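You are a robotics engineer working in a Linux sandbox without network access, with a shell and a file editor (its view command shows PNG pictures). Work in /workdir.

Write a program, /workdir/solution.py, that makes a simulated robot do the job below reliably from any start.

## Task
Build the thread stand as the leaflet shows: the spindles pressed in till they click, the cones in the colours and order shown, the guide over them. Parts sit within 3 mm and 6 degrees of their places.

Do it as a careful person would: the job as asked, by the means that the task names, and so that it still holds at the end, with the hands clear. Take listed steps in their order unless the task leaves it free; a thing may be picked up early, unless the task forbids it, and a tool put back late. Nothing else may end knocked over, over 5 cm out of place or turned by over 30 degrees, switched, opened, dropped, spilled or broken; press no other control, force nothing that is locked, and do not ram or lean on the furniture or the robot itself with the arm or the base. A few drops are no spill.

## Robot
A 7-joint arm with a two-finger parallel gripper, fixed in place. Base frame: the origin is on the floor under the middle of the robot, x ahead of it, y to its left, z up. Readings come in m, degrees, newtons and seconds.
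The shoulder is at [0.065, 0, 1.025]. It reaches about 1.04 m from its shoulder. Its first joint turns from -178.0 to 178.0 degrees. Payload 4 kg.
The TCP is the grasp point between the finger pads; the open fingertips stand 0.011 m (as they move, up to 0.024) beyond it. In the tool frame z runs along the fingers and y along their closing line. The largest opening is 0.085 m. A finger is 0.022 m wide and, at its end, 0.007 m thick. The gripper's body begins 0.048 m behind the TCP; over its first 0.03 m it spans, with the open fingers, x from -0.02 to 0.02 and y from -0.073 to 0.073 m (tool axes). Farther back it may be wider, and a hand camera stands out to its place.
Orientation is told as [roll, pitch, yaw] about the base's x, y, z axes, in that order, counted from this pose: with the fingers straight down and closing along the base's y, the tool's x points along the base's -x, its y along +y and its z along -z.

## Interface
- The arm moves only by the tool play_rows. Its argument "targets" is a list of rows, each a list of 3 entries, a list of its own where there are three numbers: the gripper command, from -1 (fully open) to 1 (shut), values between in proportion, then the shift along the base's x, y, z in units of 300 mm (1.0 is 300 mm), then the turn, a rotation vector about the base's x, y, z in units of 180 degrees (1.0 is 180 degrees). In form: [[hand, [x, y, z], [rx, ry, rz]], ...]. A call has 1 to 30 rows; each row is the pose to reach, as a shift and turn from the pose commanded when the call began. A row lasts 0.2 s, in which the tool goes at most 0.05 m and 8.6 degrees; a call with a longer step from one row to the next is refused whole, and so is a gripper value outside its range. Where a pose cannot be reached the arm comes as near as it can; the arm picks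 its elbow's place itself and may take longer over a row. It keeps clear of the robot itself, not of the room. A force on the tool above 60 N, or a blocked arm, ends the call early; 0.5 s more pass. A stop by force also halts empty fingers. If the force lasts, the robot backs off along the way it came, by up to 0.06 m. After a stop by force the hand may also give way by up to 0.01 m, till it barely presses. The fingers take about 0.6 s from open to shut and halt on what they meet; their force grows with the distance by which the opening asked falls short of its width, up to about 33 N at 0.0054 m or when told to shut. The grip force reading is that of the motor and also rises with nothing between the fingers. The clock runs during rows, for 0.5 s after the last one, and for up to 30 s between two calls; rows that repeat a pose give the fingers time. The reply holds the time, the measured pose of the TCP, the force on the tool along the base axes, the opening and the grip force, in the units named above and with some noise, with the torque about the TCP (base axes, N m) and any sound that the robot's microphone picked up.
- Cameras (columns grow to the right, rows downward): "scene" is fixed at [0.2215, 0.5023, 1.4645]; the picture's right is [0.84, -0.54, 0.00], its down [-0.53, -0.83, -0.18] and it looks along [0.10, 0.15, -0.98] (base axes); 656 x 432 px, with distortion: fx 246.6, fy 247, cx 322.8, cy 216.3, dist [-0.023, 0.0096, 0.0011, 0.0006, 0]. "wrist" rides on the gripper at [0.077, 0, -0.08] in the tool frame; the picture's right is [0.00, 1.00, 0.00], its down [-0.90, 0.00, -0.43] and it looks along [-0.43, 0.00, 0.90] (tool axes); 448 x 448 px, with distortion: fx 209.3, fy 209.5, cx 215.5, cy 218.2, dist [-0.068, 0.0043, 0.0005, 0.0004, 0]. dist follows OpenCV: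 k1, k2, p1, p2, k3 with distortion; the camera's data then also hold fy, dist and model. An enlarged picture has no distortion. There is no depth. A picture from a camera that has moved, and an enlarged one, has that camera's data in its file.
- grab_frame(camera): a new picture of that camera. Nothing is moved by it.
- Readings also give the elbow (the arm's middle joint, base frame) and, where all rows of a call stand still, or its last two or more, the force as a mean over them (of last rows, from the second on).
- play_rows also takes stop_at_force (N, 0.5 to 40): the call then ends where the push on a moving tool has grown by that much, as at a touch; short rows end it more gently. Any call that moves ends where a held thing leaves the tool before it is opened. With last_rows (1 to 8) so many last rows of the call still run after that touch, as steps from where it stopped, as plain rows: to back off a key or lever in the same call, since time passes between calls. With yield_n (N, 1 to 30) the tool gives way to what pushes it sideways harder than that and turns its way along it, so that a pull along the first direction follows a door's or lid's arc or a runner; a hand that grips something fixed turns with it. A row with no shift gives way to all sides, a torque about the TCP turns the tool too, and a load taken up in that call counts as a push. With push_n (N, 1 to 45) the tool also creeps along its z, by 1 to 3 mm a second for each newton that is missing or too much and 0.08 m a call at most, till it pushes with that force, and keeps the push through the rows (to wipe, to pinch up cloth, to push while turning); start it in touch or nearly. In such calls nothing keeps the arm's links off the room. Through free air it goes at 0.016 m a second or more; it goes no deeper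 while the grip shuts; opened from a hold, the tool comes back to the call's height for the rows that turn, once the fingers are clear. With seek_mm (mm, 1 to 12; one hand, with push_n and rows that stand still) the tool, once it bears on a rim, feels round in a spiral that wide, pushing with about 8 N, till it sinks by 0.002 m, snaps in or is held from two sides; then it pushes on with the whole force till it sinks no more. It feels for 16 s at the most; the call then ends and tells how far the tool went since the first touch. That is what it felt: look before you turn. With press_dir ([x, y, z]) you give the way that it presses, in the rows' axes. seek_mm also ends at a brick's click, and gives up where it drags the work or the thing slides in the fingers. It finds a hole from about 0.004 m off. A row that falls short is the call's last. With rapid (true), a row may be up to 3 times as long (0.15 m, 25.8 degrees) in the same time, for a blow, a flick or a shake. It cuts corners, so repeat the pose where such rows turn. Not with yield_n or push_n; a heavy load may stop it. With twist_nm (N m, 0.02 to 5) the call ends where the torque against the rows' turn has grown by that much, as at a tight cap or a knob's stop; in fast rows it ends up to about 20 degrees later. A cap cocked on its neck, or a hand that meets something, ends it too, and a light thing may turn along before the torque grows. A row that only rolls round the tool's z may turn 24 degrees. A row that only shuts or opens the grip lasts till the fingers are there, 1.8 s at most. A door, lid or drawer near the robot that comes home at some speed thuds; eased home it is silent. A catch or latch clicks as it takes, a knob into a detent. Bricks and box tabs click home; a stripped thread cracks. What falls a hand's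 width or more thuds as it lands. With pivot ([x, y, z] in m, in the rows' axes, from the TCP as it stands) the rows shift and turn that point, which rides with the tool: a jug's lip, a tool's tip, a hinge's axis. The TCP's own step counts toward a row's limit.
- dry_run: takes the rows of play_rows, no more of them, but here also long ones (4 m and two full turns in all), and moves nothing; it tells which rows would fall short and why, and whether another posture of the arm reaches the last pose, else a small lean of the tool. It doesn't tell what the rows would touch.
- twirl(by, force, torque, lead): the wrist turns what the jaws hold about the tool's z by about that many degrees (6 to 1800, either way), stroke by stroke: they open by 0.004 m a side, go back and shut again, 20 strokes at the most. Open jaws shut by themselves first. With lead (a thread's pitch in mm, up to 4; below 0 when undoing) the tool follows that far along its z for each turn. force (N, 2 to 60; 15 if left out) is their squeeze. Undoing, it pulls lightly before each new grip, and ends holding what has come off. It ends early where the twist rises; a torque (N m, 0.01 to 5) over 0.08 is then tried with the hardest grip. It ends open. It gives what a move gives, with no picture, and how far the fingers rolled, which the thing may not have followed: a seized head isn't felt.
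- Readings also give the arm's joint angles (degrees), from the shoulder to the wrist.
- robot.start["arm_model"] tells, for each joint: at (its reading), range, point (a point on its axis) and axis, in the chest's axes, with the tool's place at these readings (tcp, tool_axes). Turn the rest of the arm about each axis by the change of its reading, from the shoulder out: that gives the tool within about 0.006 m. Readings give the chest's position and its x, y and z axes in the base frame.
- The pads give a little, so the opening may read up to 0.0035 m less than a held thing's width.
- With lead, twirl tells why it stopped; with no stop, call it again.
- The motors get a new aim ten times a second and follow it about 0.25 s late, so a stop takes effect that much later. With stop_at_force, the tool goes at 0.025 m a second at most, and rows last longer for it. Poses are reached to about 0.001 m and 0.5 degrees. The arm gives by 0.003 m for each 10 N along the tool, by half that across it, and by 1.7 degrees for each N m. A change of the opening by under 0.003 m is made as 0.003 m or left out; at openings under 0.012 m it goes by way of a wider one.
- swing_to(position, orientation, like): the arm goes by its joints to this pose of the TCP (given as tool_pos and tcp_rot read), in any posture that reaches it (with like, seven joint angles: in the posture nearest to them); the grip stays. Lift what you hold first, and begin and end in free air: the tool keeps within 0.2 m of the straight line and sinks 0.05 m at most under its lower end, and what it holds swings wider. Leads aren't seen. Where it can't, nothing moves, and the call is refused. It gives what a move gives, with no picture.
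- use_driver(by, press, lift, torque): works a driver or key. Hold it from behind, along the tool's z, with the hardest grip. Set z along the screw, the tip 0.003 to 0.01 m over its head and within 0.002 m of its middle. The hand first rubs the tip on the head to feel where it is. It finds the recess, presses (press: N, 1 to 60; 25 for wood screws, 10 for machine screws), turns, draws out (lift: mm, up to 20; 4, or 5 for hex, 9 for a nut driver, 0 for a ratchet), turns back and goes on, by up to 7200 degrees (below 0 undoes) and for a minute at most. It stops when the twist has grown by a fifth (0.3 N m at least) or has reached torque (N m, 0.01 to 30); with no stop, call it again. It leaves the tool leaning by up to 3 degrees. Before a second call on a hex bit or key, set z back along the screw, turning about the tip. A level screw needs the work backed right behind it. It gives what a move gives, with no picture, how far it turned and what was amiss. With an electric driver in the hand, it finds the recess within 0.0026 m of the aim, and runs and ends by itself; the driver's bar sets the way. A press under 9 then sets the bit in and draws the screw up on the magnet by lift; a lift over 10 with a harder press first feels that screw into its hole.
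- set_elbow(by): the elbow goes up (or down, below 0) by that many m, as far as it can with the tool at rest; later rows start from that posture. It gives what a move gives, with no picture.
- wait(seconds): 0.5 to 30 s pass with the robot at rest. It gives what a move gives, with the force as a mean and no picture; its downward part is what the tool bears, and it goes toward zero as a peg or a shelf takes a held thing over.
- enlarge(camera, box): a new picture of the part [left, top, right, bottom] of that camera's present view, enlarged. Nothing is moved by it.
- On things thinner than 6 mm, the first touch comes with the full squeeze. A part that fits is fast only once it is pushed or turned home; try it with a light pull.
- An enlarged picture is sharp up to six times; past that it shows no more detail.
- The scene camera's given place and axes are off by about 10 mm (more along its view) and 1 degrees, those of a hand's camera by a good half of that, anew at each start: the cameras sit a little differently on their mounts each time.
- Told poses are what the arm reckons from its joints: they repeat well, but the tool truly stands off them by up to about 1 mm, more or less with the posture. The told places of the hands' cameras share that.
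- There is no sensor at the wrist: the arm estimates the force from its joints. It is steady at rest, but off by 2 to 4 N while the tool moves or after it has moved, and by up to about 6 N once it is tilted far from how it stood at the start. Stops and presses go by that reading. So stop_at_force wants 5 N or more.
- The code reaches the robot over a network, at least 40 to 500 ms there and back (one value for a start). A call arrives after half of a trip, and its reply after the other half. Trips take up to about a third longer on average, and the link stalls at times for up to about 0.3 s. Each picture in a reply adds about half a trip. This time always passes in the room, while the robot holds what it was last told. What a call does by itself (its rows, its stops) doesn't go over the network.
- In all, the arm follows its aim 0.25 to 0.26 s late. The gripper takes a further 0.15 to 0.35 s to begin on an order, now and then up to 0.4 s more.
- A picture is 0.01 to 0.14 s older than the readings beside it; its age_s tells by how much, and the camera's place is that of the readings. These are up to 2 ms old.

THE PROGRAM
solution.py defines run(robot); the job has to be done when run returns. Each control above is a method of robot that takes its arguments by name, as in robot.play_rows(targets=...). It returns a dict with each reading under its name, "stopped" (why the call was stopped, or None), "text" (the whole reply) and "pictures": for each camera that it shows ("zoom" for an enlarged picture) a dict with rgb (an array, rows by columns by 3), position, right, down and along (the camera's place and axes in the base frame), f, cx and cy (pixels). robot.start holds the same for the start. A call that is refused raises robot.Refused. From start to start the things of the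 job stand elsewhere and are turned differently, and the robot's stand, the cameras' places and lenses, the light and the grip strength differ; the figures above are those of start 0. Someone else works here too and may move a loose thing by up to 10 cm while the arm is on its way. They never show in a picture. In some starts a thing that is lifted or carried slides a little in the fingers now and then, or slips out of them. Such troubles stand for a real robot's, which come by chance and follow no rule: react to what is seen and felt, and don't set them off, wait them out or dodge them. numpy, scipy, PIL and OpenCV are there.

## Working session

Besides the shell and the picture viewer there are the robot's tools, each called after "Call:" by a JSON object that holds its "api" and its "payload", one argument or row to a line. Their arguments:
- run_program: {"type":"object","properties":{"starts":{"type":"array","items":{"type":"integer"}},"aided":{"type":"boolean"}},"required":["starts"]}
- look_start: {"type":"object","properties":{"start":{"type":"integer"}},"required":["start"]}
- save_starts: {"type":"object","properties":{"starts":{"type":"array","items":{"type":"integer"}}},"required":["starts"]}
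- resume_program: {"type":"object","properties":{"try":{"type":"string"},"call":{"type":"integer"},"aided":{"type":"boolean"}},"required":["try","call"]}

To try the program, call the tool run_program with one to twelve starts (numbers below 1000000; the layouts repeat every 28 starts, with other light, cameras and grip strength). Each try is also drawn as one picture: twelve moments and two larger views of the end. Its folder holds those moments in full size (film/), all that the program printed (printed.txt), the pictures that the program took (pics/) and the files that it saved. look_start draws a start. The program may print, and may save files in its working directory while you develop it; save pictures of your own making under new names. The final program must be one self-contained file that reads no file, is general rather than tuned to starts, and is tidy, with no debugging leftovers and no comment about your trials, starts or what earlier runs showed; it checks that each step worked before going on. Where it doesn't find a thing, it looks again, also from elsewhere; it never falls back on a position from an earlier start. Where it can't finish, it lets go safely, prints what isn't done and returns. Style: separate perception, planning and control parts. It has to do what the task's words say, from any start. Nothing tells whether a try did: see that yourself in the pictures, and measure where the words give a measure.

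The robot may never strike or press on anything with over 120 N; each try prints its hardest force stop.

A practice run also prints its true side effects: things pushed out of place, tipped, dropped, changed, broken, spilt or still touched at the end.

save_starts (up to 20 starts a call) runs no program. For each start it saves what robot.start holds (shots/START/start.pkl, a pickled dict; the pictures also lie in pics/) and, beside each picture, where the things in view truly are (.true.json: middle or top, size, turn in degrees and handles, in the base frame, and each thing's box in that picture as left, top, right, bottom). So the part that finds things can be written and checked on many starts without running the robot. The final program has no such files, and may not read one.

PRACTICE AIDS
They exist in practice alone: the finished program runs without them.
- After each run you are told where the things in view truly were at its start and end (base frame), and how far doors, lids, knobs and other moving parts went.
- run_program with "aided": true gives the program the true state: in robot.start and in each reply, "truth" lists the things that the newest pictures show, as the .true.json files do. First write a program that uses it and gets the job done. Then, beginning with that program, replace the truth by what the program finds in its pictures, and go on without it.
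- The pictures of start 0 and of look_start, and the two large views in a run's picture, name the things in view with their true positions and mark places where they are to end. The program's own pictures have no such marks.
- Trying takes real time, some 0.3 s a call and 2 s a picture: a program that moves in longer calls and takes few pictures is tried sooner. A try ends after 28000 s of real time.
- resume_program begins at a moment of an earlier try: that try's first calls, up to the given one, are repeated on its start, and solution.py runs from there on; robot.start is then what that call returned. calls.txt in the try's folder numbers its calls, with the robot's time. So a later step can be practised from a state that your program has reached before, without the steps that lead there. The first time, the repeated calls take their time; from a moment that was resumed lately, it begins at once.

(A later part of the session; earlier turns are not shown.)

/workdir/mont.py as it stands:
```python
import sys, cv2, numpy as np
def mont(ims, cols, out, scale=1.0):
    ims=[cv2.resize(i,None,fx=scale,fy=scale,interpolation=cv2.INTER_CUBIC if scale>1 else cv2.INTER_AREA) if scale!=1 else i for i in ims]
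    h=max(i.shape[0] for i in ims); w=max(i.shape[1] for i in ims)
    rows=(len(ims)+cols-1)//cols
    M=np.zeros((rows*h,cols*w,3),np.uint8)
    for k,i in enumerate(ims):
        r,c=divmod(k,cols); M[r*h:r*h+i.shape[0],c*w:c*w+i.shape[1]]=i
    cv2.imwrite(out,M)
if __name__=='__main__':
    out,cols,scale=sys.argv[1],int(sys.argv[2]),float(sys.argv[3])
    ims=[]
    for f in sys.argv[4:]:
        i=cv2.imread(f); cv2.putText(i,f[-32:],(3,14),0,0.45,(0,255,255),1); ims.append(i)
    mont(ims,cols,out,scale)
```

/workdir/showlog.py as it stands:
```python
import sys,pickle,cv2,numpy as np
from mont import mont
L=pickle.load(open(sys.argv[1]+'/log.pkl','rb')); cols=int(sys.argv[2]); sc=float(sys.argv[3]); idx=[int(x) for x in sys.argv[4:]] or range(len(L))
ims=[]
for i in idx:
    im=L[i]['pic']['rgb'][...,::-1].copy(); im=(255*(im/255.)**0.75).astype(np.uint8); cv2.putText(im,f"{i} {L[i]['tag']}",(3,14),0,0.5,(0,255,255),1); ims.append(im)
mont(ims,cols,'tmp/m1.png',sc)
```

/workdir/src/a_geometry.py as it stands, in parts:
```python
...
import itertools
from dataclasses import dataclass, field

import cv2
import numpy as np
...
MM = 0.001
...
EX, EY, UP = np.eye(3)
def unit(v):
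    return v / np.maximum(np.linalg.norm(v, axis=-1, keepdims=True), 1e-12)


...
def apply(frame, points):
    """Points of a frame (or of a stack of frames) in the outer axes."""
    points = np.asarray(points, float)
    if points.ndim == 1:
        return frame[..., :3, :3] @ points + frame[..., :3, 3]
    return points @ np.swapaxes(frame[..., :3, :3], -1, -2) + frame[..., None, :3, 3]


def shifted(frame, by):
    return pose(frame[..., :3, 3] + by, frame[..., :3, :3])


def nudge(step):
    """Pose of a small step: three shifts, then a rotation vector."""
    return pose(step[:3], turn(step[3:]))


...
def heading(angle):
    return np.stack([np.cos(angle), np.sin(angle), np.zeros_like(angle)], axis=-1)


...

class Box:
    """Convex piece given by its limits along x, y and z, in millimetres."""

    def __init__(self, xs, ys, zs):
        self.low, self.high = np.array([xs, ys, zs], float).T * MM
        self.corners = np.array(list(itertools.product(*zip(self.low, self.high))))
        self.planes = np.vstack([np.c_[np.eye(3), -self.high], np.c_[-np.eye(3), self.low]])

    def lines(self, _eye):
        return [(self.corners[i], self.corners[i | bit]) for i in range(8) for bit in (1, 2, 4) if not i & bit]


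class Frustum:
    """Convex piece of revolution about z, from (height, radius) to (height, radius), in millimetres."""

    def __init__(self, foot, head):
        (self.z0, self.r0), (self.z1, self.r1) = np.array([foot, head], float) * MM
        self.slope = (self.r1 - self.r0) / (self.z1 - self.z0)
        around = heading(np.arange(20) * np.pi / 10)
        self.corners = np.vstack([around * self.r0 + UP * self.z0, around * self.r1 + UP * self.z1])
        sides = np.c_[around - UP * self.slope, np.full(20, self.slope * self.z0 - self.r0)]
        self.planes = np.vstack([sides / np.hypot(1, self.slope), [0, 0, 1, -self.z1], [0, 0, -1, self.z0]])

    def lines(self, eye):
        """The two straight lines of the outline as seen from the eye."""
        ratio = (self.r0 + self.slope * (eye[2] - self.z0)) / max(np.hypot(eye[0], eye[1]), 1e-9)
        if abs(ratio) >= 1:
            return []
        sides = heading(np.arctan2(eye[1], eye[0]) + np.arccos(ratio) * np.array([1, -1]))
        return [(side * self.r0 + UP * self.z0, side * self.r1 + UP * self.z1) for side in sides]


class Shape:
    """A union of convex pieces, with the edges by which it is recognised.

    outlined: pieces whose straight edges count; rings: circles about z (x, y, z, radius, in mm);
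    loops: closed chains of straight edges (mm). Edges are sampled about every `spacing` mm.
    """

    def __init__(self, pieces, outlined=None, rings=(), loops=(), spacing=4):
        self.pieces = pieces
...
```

View /workdir/tmp/m1.png

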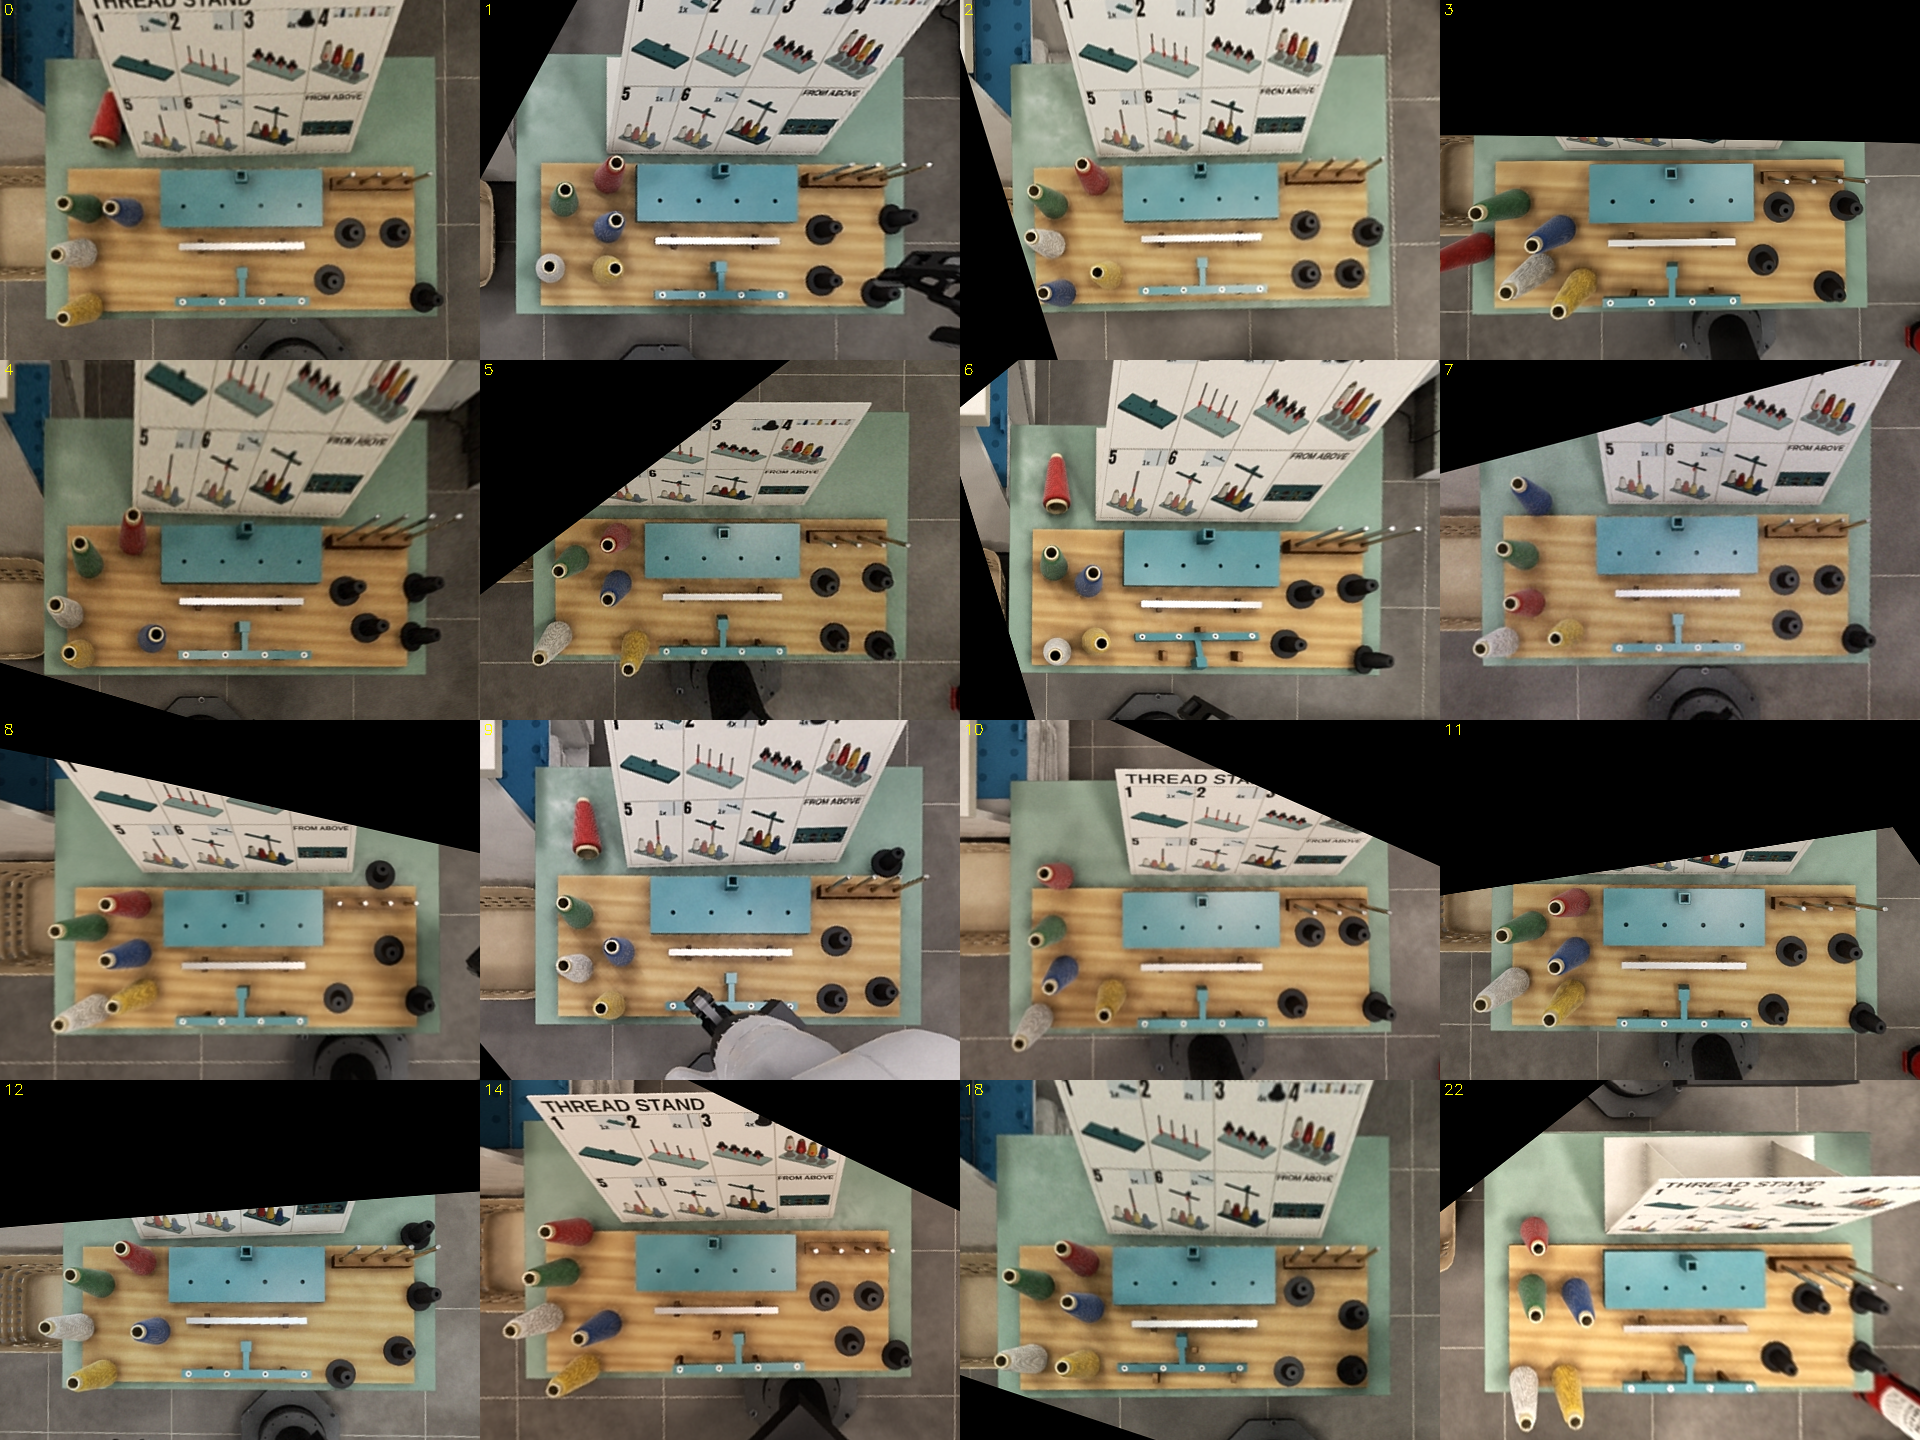

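```bash
cd /workdir && cat tmp/g2.py; ls tmp; ./py -c "
import pickle
for r in ('006','008','009','010'):
    L=pickle.load(open(f'runs/{r}_start0/log.pkl','rb')); print(r,[(i,l['tag'],round(l['pic']['f'])) for i,l in enumerate(L)])
d=pickle.load(open('shots/0/start.pkl','rb')); print(d['arm_model']); print({k:v for k,v in d.items() if k not in ('pictures','arm_model','scene','wrist')})
"; ./py showlog.py runs/010_start0 5 0.8
```

```text
from dev import *
L=pickle.load(open('runs/006_start0/log.pkl','rb'))
B=pose([0.232,0.515,0.75],turn(UP*-45*DEG))@pose([0,.078,0])
views=[V(L[i]['pic']) for i in (0,1,5,6,8,12,14,2,3)]
def build(x):
    m=S(x[:6]); T=B@S([x[6],x[7],x[8],0,0,x[9]]); pitch,hy,hr,sy,so,si,sh,hw,hd=x[10:19]; th=16
    sh_=Shape([Box((-hw,hw),(-hd,hd),(0,th)),Box((-so,so),(sy-so,sy+so),(th,th+sh))],[],rings=[((k-1.5)*pitch,hy,th,hr) for k in range(4)],
       loops=[rectangle((-hw,hw),(-hd,hd),th),rectangle((-so,so),(sy-so,sy+so),th+sh),rectangle((-si,si),(sy-si,sy+si),th+sh)],spacing=6.1)
    return m,[(sh_,T,None)]
x0=np.r_[4,5,0,0.8,0,0, 0,0,0,0, 74,-15,4.5,39,11.7,7.6,30,155,55]
sig=np.r_[[5]*6,[3]*4,1,2,.3,2,.5,.3,2,.01,.5]
x=joint_fit(views[:4],build,x0,[8,5,3,2,1],sig); print(x)
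x=joint_fit(views,build,x,[3,2,1.2,0.8,0.5,0.5],sig); print(x)
pickle.dump(x,open('tmp/x0.pkl','wb'))
m,it=build(x); mont([overlay(views[i],[it[0][:2]],1.4) for i in (1,3,4,6,7,8)],3,'tmp/m1.png')
crop.py
g1.py
g2.py
g3.py
k.py
k2.py
m1.png
m2.png
m6.png
v0.png
v5.png
x0.pkl
006 [(0, 'top', 209), (1, 'base', 209), (2, 'sock', 1173), (3, 'hole', 1214), (4, 'grip', 1078), (5, 'leaf', 209), (6, 'guide', 209), (7, 'cap', 766), (8, 'holder', 209), (9, 'h1', 918), (10, 'rack', 564), (11, 'grip', 978), (12, 'shut', 209), (13, 'grip', 978), (14, 'cones', 209), (15, 'c1', 493), (16, 'c2', 895)]
008 [(0, 'pre', 209), (1, 'pre', 766), (2, 'held', 209), (3, 'held', 762), (4, 'over', 209), (5, 'over', 923), (6, 'in', 209), (7, 'in', 921), (8, 'after', 209), (9, 'after', 925), (10, 'mast', 209), (11, 'mastL', 1166), (12, 'mastR', 1121), (13, 'side', 209), (14, 'cap', 768), (15, 'up', 209)]
009 [(0, 'pre', 209), (1, 'pre', 612), (2, 'held', 209), (3, 'held', 601), (4, 'over', 209), (5, 'over', 601), (6, 'down', 209), (7, 'done', 209), (8, 'pre', 209), (9, 'pre', 502), (10, 'held', 209), (11, 'over', 209), (12, 'over', 604), (13, 'done', 209)]
010 [(0, 'pre', 209), (1, 'held', 209), (2, 'over', 209), (3, 'over', 1161), (4, 'over', 397), (5, 'done', 209), (6, 'pre', 209), (7, 'held', 209), (8, 'near', 209), (9, 'near', 770), (10, 'over', 209), (11, 'done', 209)]
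{'at': [93.99, 23.66, -12.39, 81.0, 5.11, 75.81, 73.38], 'range': [[-175.0, 175.0], [-126.0, 126.0], [-175.0, 175.0], [2.0, 145.0], [-175.0, 175.0], [-117.0, 117.0], [-175.0, 175.0]], 'point': [[0.06, 0.0, -0.1284], [0.0654, 0.0004, 0.0], [0.0659, 0.085, 0.1927], [0.0539, 0.1676, 0.3859], [-0.01, 0.3596, 0.3357], [-0.0396, 0.458, 0.3099], [-0.0398, 0.4582, 0.1424]], 'axis': [[0.0, 0.0, 1.0], [-0.9976, -0.0695, 0.0], [0.0279, -0.4003, -0.916], [-0.9607, -0.2639, 0.0861], [0.2772, -0.9294, 0.2438], [-0.9583, -0.2858, -0.0002], [0.0002, -0.0014, 1.0]], 'slides': [False, False, False, False, False, False, False], 'tcp': [-0.0398, 0.4584, 0.0004], 'tool_axes': [[-1.0, 0.0001, 0.0002], [0.0001, 1.0, 0.0014], [-0.0002, 0.0014, -1.0]]}
{'stopped': None, 'text': 'time_s: 0.0\ntool_pos: [-0.0402, 0.4585, 1.0252]\ntcp_rot: [0.1, 0.0, 0.0]\nwrist_force: [0.0, 0.0, 0.0]\nwrist_torque: [0.0, 0.0, 0.0]\nwidth: 0.0852\ngrip_force: 0.0\njoint angles: [94.0, 23.7, -12.4, 81.0, 5.1, 75.8, 73.4]\nelbow: [0.0539, 0.168, 1.411]\nchest position: [0.0, 0.0001, 1.0247]\nchest axes: [[1.0, 0.0004, 0.0], [-0.0004, 1.0, 0.0], [0.0, 0.0, 1.0]]', 'time_s': 0.0, 'tool_pos': [-0.0402, 0.4585, 1.0252], 'tcp_rot': [0.1, 0.0, 0.0], 'wrist_force': [0.0, 0.0, 0.0], 'wrist_torque': [0.0, 0.0, 0.0], 'width': 0.0852, 'grip_force': 0.0, 'joint angles': [94.0, 23.7, -12.4, 81.0, 5.1, 75.8, 73.4], 'elbow': [0.0539, 0.168, 1.411], 'chest position': [0.0, 0.0001, 1.0247], 'chest axes': [[1.0, 0.0004, 0.0], [-0.0004, 1.0, 0.0], [0.0, 0.0, 1.0]]}
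```

View /workdir/tmp/m1.png

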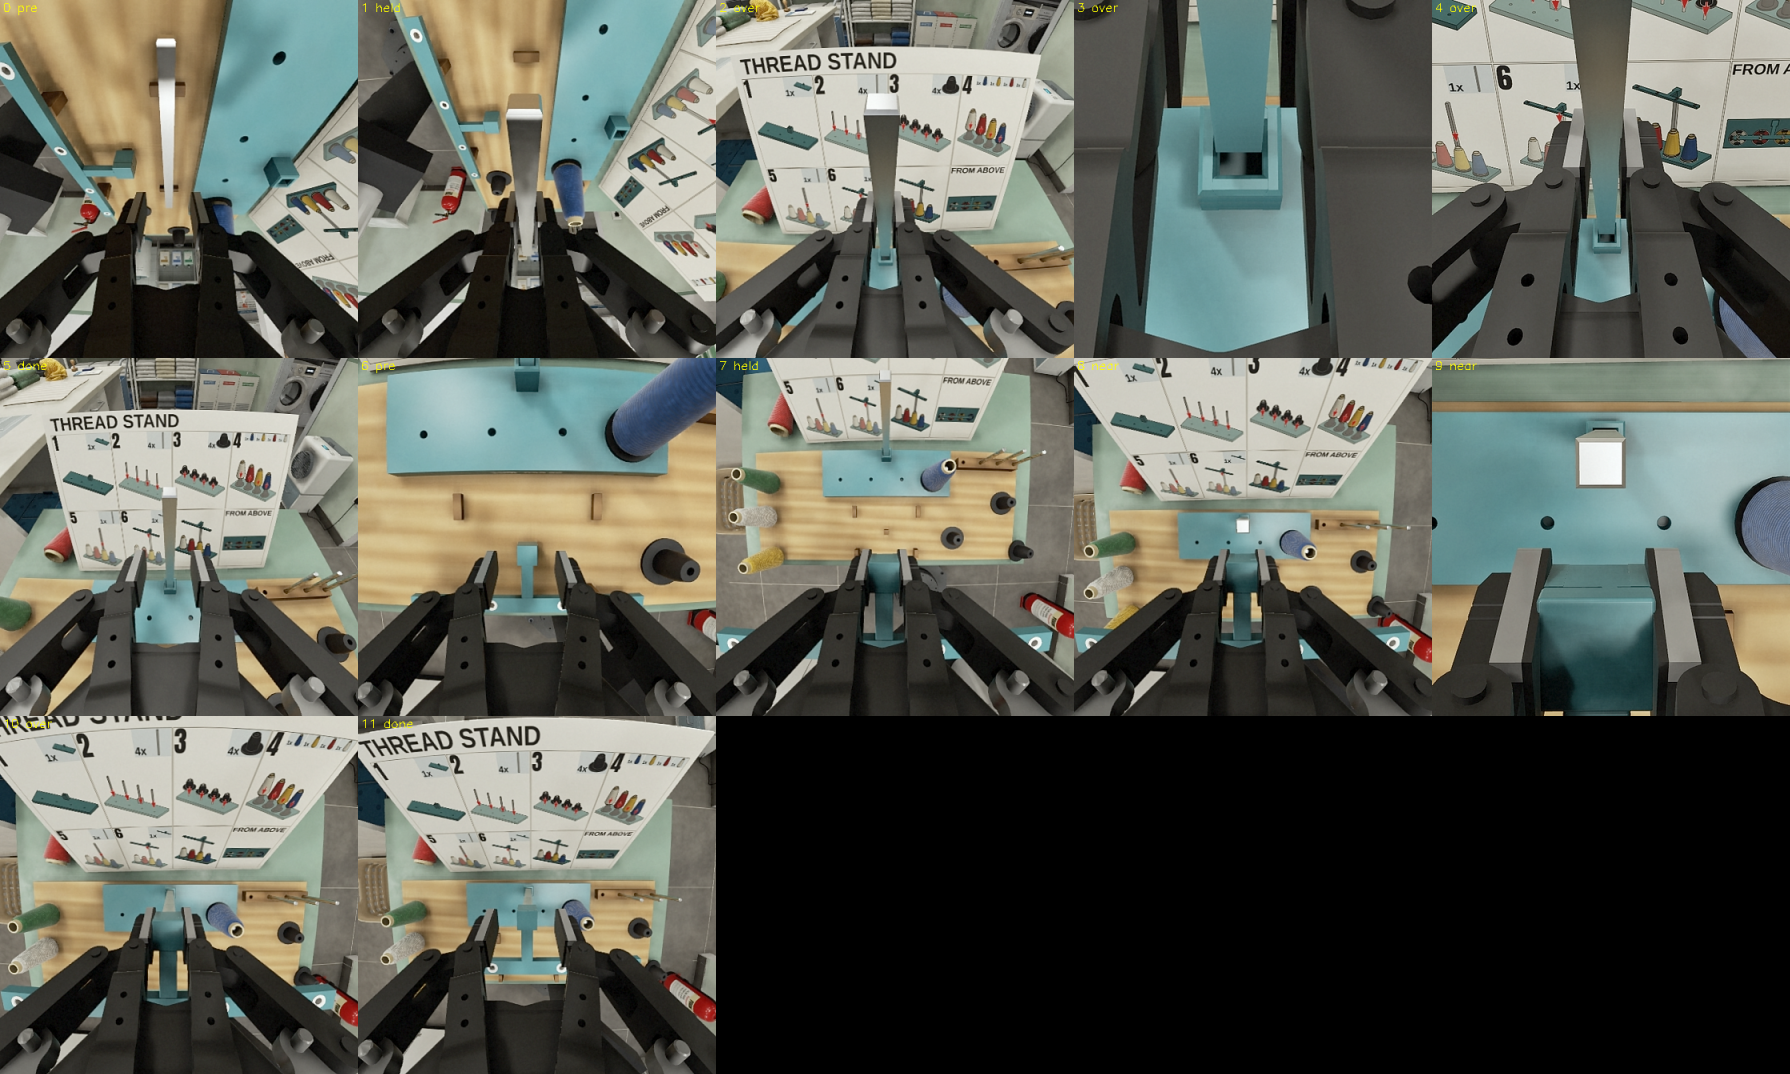

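```bash
cd /workdir && cp src/a_geometry.py tmp/a_geometry_old.py && cat > tmp/edit1.py <<'E'
s=open('src/a_geometry.py').read()
head=s[:s.index('class Box:')]
head=head.replace('''def nudge(step):''','''def raised(frame, by):
    """The frame moved along its own z."""
    return shifted(frame, by * frame[..., :3, 2])


def nudge(step):''')
body='''class Box:
    """Convex piece given by its limits along x, y and z of a frame, in millimetres."""

    def __init__(self, xs, ys, zs, frame=np.eye(4)):
        low, high = np.array([xs, ys, zs], float).T * MM
        self.half = (high - low) / 2
        self.centre, self.axes = apply(frame, (low + high) / 2), frame[:3, :3]
        self.corners = apply(frame, list(itertools.product(*zip(low, high))))
        normals = np.vstack([self.axes.T, -self.axes.T])
        self.planes = np.c_[normals, -np.tile(self.half, 2) - normals @ self.centre]

    def lines(self, _eye):
        return [(self.corners[i], self.corners[i | bit]) for i in range(8) for bit in (1, 2, 4) if not i & bit]

    def distance(self, points):
        return outside(np.abs((points - self.centre) @ self.axes) - self.half)

    def balls(self):
        radius = self.half.min()
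        rows = [np.linspace(-h + radius, h - radius, int(np.ceil(h / radius - 0.3))) for h in self.half]
        centres = np.array(list(itertools.product(*rows))) @ self.axes.T + self.centre
        return np.vstack([np.c_[centres, np.full(len(centres), radius)], np.c_[self.corners, np.zeros(8)]])


class Frustum:
    """Convex piece of revolution about z, from (height, radius) to (height, radius), in millimetres."""

    def __init__(self, foot, head):
        (self.z0, self.r0), (self.z1, self.r1) = np.array([foot, head], float) * MM
        self.slope = (self.r1 - self.r0) / (self.z1 - self.z0)
        around = heading(np.arange(20) * np.pi / 10)
        self.corners = np.vstack([around * self.r0 + UP * self.z0, around * self.r1 + UP * self.z1])
        sides = np.c_[around - UP * self.slope, np.full(20, self.slope * self.z0 - self.r0)]
        self.planes = np.vstack([sides / np.hypot(1, self.slope), [0, 0, 1, -self.z1], [0, 0, -1, self.z0]])

    def radius_at(self, z):
        return self.r0 + self.slope * (z - self.z0)

    def lines(self, eye):
        """The two straight lines of the outline as seen from the eye."""
        ratio = self.radius_at(eye[2]) / max(np.hypot(eye[0], eye[1]), 1e-9)
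        if abs(ratio) >= 1:
            return []
        sides = heading(np.arctan2(eye[1], eye[0]) + np.arccos(ratio) * np.array([1, -1]))
        return [(side * self.r0 + UP * self.z0, side * self.r1 + UP * self.z1) for side in sides]

    def distance(self, points):
        z = points[..., 2]
        side = np.hypot(points[..., 0], points[..., 1]) - self.radius_at(np.clip(z, self.z0, self.z1))
        return outside(np.stack([side / np.hypot(1, self.slope), np.maximum(self.z0 - z, z - self.z1)], axis=-1))

    def balls(self):
        low, high = self.z0 + self.r0, self.z1 - self.r1
        z = np.linspace(low, high, int((high - low) / self.r1) + 2 if high > low else 0)
        rims = self.corners[::2] if self.r0 > 5 * MM else self.corners[::5]
        return np.vstack([np.c_[z[:, None] * UP, self.radius_at(z)], np.c_[rims, np.zeros(len(rims))]])


def outside(excess):
    """Signed distance from the amounts by which points exceed limits that are square to each other."""
    return np.linalg.norm(np.maximum(excess, 0), axis=-1) + np.minimum(excess.max(-1), 0)


class Shape:
    """A union of convex pieces, with the edges by which it is recognised.

    outlined: pieces whose straight edges count; rings: circles about z (x, y, z, radius, in mm);
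    loops: closed chains of straight edges (mm). Edges are sampled about every `spacing` mm.
    """

    def __init__(self, pieces, outlined=None, rings=(), loops=(), spacing=4):
        self.pieces = pieces
        self.outlined = pieces if outlined is None else outlined
        self.rings = np.array(rings, float).reshape(-1, 4) * MM
        loops = [np.array(loop, float) * MM for loop in loops]
        self.segments = [pair for loop in loops for pair in zip(loop, np.roll(loop, -1, axis=0))]
        self.spacing = spacing * MM
        self.corners = np.vstack([piece.corners for piece in pieces])
        self.low, self.high = self.corners.min(0), self.corners.max(0)
        self.middle = (self.low + self.high) / 2
        self.radius = np.linalg.norm(self.corners - self.middle, axis=1).max()

    @cached_property
    def balls(self):
        """Balls (x, y, z, radius) that stand in for the shape when it is tested against others."""
        return np.vstack([piece.balls() for piece in self.pieces])

    def distance(self, points):
        return np.min([piece.distance(points) for piece in self.pieces], axis=0)

    def hides(self, eye, points, margin=-0.4 * MM):
        """Which points lie behind the shape, grown by the margin, as seen from the eye (shape's frame)."""
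        hidden = np.zeros(len(points), bool)
        for piece in self.pieces:
            gap = piece.planes[:, :3] @ eye + piece.planes[:, 3] - margin
            rate = (points - eye) @ piece.planes[:, :3].T
            at = -gap / np.where(np.abs(rate) < 1e-12, 1e-12, rate)
            enter = np.where(rate < 0, at, 0).max(1)
            leave = np.where(rate >= 0, at, 1).min(1)
            hidden |= enter < leave
        return hidden

    def edges(self, eye):
        """Points and directions of the edges that show from the eye (shape's frame)."""
        points, ways = [], []
        for a, b in self.segments + [line for piece in self.outlined for line in piece.lines(eye)]:
            count = int(np.clip(np.linalg.norm(b - a) / self.spacing, 4, 30))
            points.append(a + (b - a) * np.linspace(0.5 / count + 0.03, 0.97 - 0.5 / count, count)[:, None])
            ways.append(np.tile(unit(b - a), (count, 1)))
        for x, y, z, radius in self.rings:
            count = int(np.clip(2 * np.pi * radius / self.spacing, 20, 48))
            around = heading(np.arange(count) * 2 * np.pi / count)
            points.append(around * radius + [x, y, z])
            ways.append(np.cross(UP, around))
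        points, ways = np.vstack(points), np.vstack(ways)
        shown = ~self.hides(eye, points)
        return points[shown], ways[shown]


def lathe(profile):
    return [Frustum(a, b) for a, b in zip(profile, profile[1:]) if b[0] > a[0]]


def rectangle(xs, ys, z):
    return [(xs[0], ys[0], z), (xs[1], ys[0], z), (xs[1], ys[1], z), (xs[0], ys[1], z)]


def square(half, z, y=0):
    return rectangle((-half, half), (y - half, y + half), z)
'''
head=head.replace("from dataclasses import dataclass, field\n","from dataclasses import dataclass, field\nfrom functools import cached_property, lru_cache\n")
open('src/a_geometry.py','w').write(head+body)
E
python3 tmp/edit1.py; cat tmp/g3.py | head -60; ./py -c "
import json
for t in json.load(open('shots/0/pics/000_scene.true.json'))['things'][:20]: print(t)
for t in json.load(open('shots/22/pics/000_scene.true.json'))['things']:
    if 'stand' in t['name']: print(t)
"
```

```text
from dev import *
L=pickle.load(open('runs/006_start0/log.pkl','rb')); x0=pickle.load(open('tmp/x0.pkl','rb')); M=S(x0[:6])
B=pose([0.232,0.515,0.75],turn(UP*-45*DEG))@pose([0,.0007,0])
def vs(*i): return [V(L[k]['pic']) for k in i]
ims=[]
# holder
views=vs(0,1,5,8,9)
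def build(x):
    fr,fh,hr,hh,tr,H,br=x[2:9]
    sh=Shape(lathe([(0,fr),(fh,fr),(fh,hr),(hh,hr),(H,tr)]),rings=[(0,0,0,fr),(0,0,fh,fr),(0,0,H,tr),(0,0,H,br),(0,0,fh,hr)],spacing=0.013)
    return M,[(sh,B@S([x[0],x[1],0,0,0,0]),None)]
x=joint_fit(views,build,[211.6,9.8,30,4,15.5,24,11.5,40,4.4],[1.2,0.8,0.5,.5],[2,2,1,1,2,5,2,.5,1]); print('holder',x)
ims.append(overlay(views[-1],[build(x)[1][0][:2]],1.4))
# cone
views=vs(0,5,14,15)
def build(x):
    br,z1,r1,z2,z3,r3,z4,r4,tr,ir=x[2:12]
    sh=Shape(lathe([(0,br),(z1,br),(z1,r1-4),(z2,r1),(z3,r3),(z4,r4),(z4,tr+.8),(110,tr)]),rings=[(0,0,z2,r1),(0,0,z4,tr+.8),(0,0,110,tr),(0,0,110,ir)],spacing=0.013)
    return M,[(sh,B@S([x[0],x[1],0,0,0,0]),None)]
x=joint_fit(views,build,[-216,51.2,19,6,27.7,11.8,99,16.7,102,13,11,9],[1.2,0.8,0.5,.5],[2,2,.1,.1,2,3,2,2,2,.1,1,1]); print('cone',x)
ims.append(overlay(views[-1],[build(x)[1][0][:2]],1.4))
v=vs(16)[0]; v.mount=M
for yaw in (0,):
    T=B@pose([-.255,.236,.011],axes_from([np.sin(14*DEG),np.cos(14*DEG),-np.tan(7*DEG)],UP))@pose([0,0,-.055])
    sh=build(x)[1][0][0]; sh.rings=np.r_[sh.rings,[[0,0,0,.019],[0,0,0,.0165]]]
    ims.append(overlay(v,[(sh,T)],1.4))
# guide
views=vs(0,1,5,6,7)
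def build(x):
    z,ch,sw,sz,by,bw,bz,er,ei,ey=x[3:13]
    sh=Shape([Box((-ch,ch),(-ch,ch),(-28,0)),Box((-sw,sw),(by,-ch),(sz-8,sz)),Box((-125,125),(by-bw,by+bw),(bz-6,bz))],[],
       loops=[rectangle((-ch,ch),(-ch,ch),0),rectangle((-sw,sw),(by+bw,-ch),sz),rectangle((-125,125),(by-bw,by+bw),bz)],rings=[((k-1.5)*74,by,bz+ey,r) for k in range(4) for r in (er,)],spacing=0.013)
    return M,[(sh,B@S([x[0],x[1],z,0,0,x[2]]),None)]
x=joint_fit(views,build,[0,-64,0,34,10.3,6,0,-53.5,8,0,5.5,3,0],[1.2,0.8,0.5,.5],[2,2,2,2,1,1,5,2,1,5,1,1,1]); print('guide',x)
ims.append(overlay(views[-1],[build(x)[1][0][:2]],1.4))
# rack
views=vs(0,1,5,8,10)
def build(x):
    sh=Shape([Box((x[0],x[1]),(x[2],x[3]),(0,x[4]))],spacing=0.013)
    sp=Shape(lathe([(0,x[7]),(109,x[7]),(110,3)]),lathe([(30,x[7]),(109,x[7])]),rings=[(0,0,109,x[7])])
    return M,[(sh,B,None)]+[(sp,B@S([x[5]+k*x[8],x[6],x[9],0,0,0]),None) for k in range(4)]
x=joint_fit(views,build,[173,327,93,117,22,185,105,4,43,0],[2,1.2,0.8,0.5],[5,5,3,3,1,1,1,.3,.3,1]); print('rack',x)
ims.append(overlay(views[-1],[i[:2] for i in build(x)[1]],1.4))
views=vs(0,1,5,6,8)
def build(x):
    sh=Shape([Box((-120,120),(-x[3],x[3]),(-x[3],x[3]))],spacing=0.013)
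    return M,[(sh,B@S([x[0],x[1],x[4],0,0,x[2]]),None)]
x=joint_fit(views,build,[0,-14,2,6,14],[6,3,2,1.2,0.8,0.5],[2,2,3,1,1]); print('mast',x)
ims.append(overlay(views[3],[i[:2] for i in build(x)[1]],1.4))
mont([ims[0],ims[1],ims[3]],3,'tmp/m1.png')

# leaflet and table corners by hand-picked pixels
for i in (0,5):
    v=vs(i)[0]; v.mount=M; cv2.imwrite(f'tmp/v{i}.png',overlay(v,[],3))
{'name': 'cone holder', 'centre': [0.295, 0.337, 0.77], 'size': [0.06, 0.06, 0.04], 'yaw': 129.0, 'tilt': 0, 'foot_top_z': [0.75, 0.79], 'box': [367, 291, 391, 314]}
{'name': 'white thread cone', 'centre': [-0.003, 0.714, 0.805], 'size': [0.056, 0.053, 0.11], 'yaw': 73.0, 'tilt': 0, 'foot_top_z': [0.75, 0.86], 'box': [192, 235, 224, 256]}
{'name': 'cone holder', 'centre': [0.404, 0.177, 0.766], 'size': [0.06, 0.06, 0.04], 'yaw': 115.0, 'tilt': 12, 'foot_top_z': [0.738, 0.794], 'box': [434, 319, 459, 343]}
{'name': 'red thread cone', 'centre': [0.219, 0.862, 0.761], 'size': [0.056, 0.053, 0.11], 'yaw': -59.0, 'tilt': 97, 'foot_top_z': [0.717, 0.806], 'box': [240, 145, 264, 182]}
{'name': 'cone holder', 'centre': [0.389, 0.372, 0.77], 'size': [0.06, 0.06, 0.04], 'yaw': -45.0, 'tilt': 0, 'foot_top_z': [0.75, 0.79], 'box': [388, 261, 410, 283]}
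{'name': 'yellow thread cone', 'centre': [-0.07, 0.632, 0.805], 'size': [0.056, 0.053, 0.11], 'yaw': 146.0, 'tilt': 0, 'foot_top_z': [0.75, 0.86], 'box': [183, 274, 217, 296]}
{'name': 'cone holder', 'centre': [0.451, 0.31, 0.77], 'size': [0.06, 0.06, 0.04], 'yaw': -45.0, 'tilt': 0, 'foot_top_z': [0.75, 0.79], 'box': [420, 268, 442, 290]}
{'name': 'blue thread cone', 'centre': [0.115, 0.705, 0.805], 'size': [0.056, 0.053, 0.11], 'yaw': -19.0, 'tilt': 0, 'foot_top_z': [0.75, 0.86], 'box': [236, 214, 262, 235]}
{'name': 'mast', 'centre': [0.222, 0.505, 0.764], 'size': [0.012, 0.012, 0.24], 'yaw': -132.0, 'tilt': 90, 'foot_top_z': [0.758, 0.77], 'box': [279, 254, 366, 276]}
{'name': 'thread guide', 'centre': [0.169, 0.452, 0.77], 'size': [0.25, 0.071, 0.028], 'yaw': -45.0, 'tilt': 0, 'foot_top_z': [0.756, 0.784], 'box': [267, 279, 363, 318]}
{'name': 'spindle', 'centre': [0.437, 0.458, 0.805], 'size': [0.008, 0.008, 0.11], 'yaw': -45.0, 'tilt': 0, 'foot_top_z': [0.75, 0.86], 'box': [395, 230, 409, 237]}
{'name': 'spindle', 'centre': [0.467, 0.428, 0.805], 'size': [0.008, 0.008, 0.11], 'yaw': -45.0, 'tilt': 0, 'foot_top_z': [0.75, 0.86], 'box': [411, 234, 427, 240]}
{'name': 'spindle', 'centre': [0.498, 0.398, 0.805], 'size': [0.008, 0.008, 0.11], 'yaw': -45.0, 'tilt': 0, 'foot_top_z': [0.75, 0.86], 'box': [426, 238, 444, 244]}
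{'name': 'spindle', 'centre': [0.528, 0.367, 0.805], 'size': [0.008, 0.008, 0.11], 'yaw': -45.0, 'tilt': 0, 'foot_top_z': [0.75, 0.86], 'box': [441, 241, 462, 247]}
{'name': 'green thread cone', 'centre': [0.065, 0.766, 0.805], 'size': [0.056, 0.053, 0.11], 'yaw': -45.0, 'tilt': 0, 'foot_top_z': [0.75, 0.86], 'box': [206, 205, 236, 227]}
{'name': 'thread stand job board', 'centre': [0.232, 0.515, 0.758], 'size': [0.68, 0.28, 0.036], 'yaw': -45.0, 'tilt': 0, 'foot_top_z': [0.74, 0.776], 'box': [194, 189, 449, 338]}
{'name': 'thread stand leaflet', 'centre': [0.364, -0.087, 0.873], 'size': [0.42, 0.193, 0.265], 'yaw': 90.0, 'tilt': 0, 'foot_top_z': [0.74, 1.005], 'box': [105, 192, 320, 383]}
```

```bash
cd /workdir && ./py -c "
import pickle,cv2,numpy as np
from mont import mont
L=pickle.load(open('runs/008_start0/log.pkl','rb')); L2=pickle.load(open('runs/009_start0/log.pkl','rb'))
ims=[(255*(l['pic']['rgb'][...,::-1]/255.)**0.7).astype(np.uint8) for l in [L[i] for i in (1,3,5,9,11,12,13,14)]+[L2[i] for i in (1,3,5,7,9,10,12,13)]]
mont(ims,4,'tmp/m1.png',1.0)"
```

```text
(no output)
```

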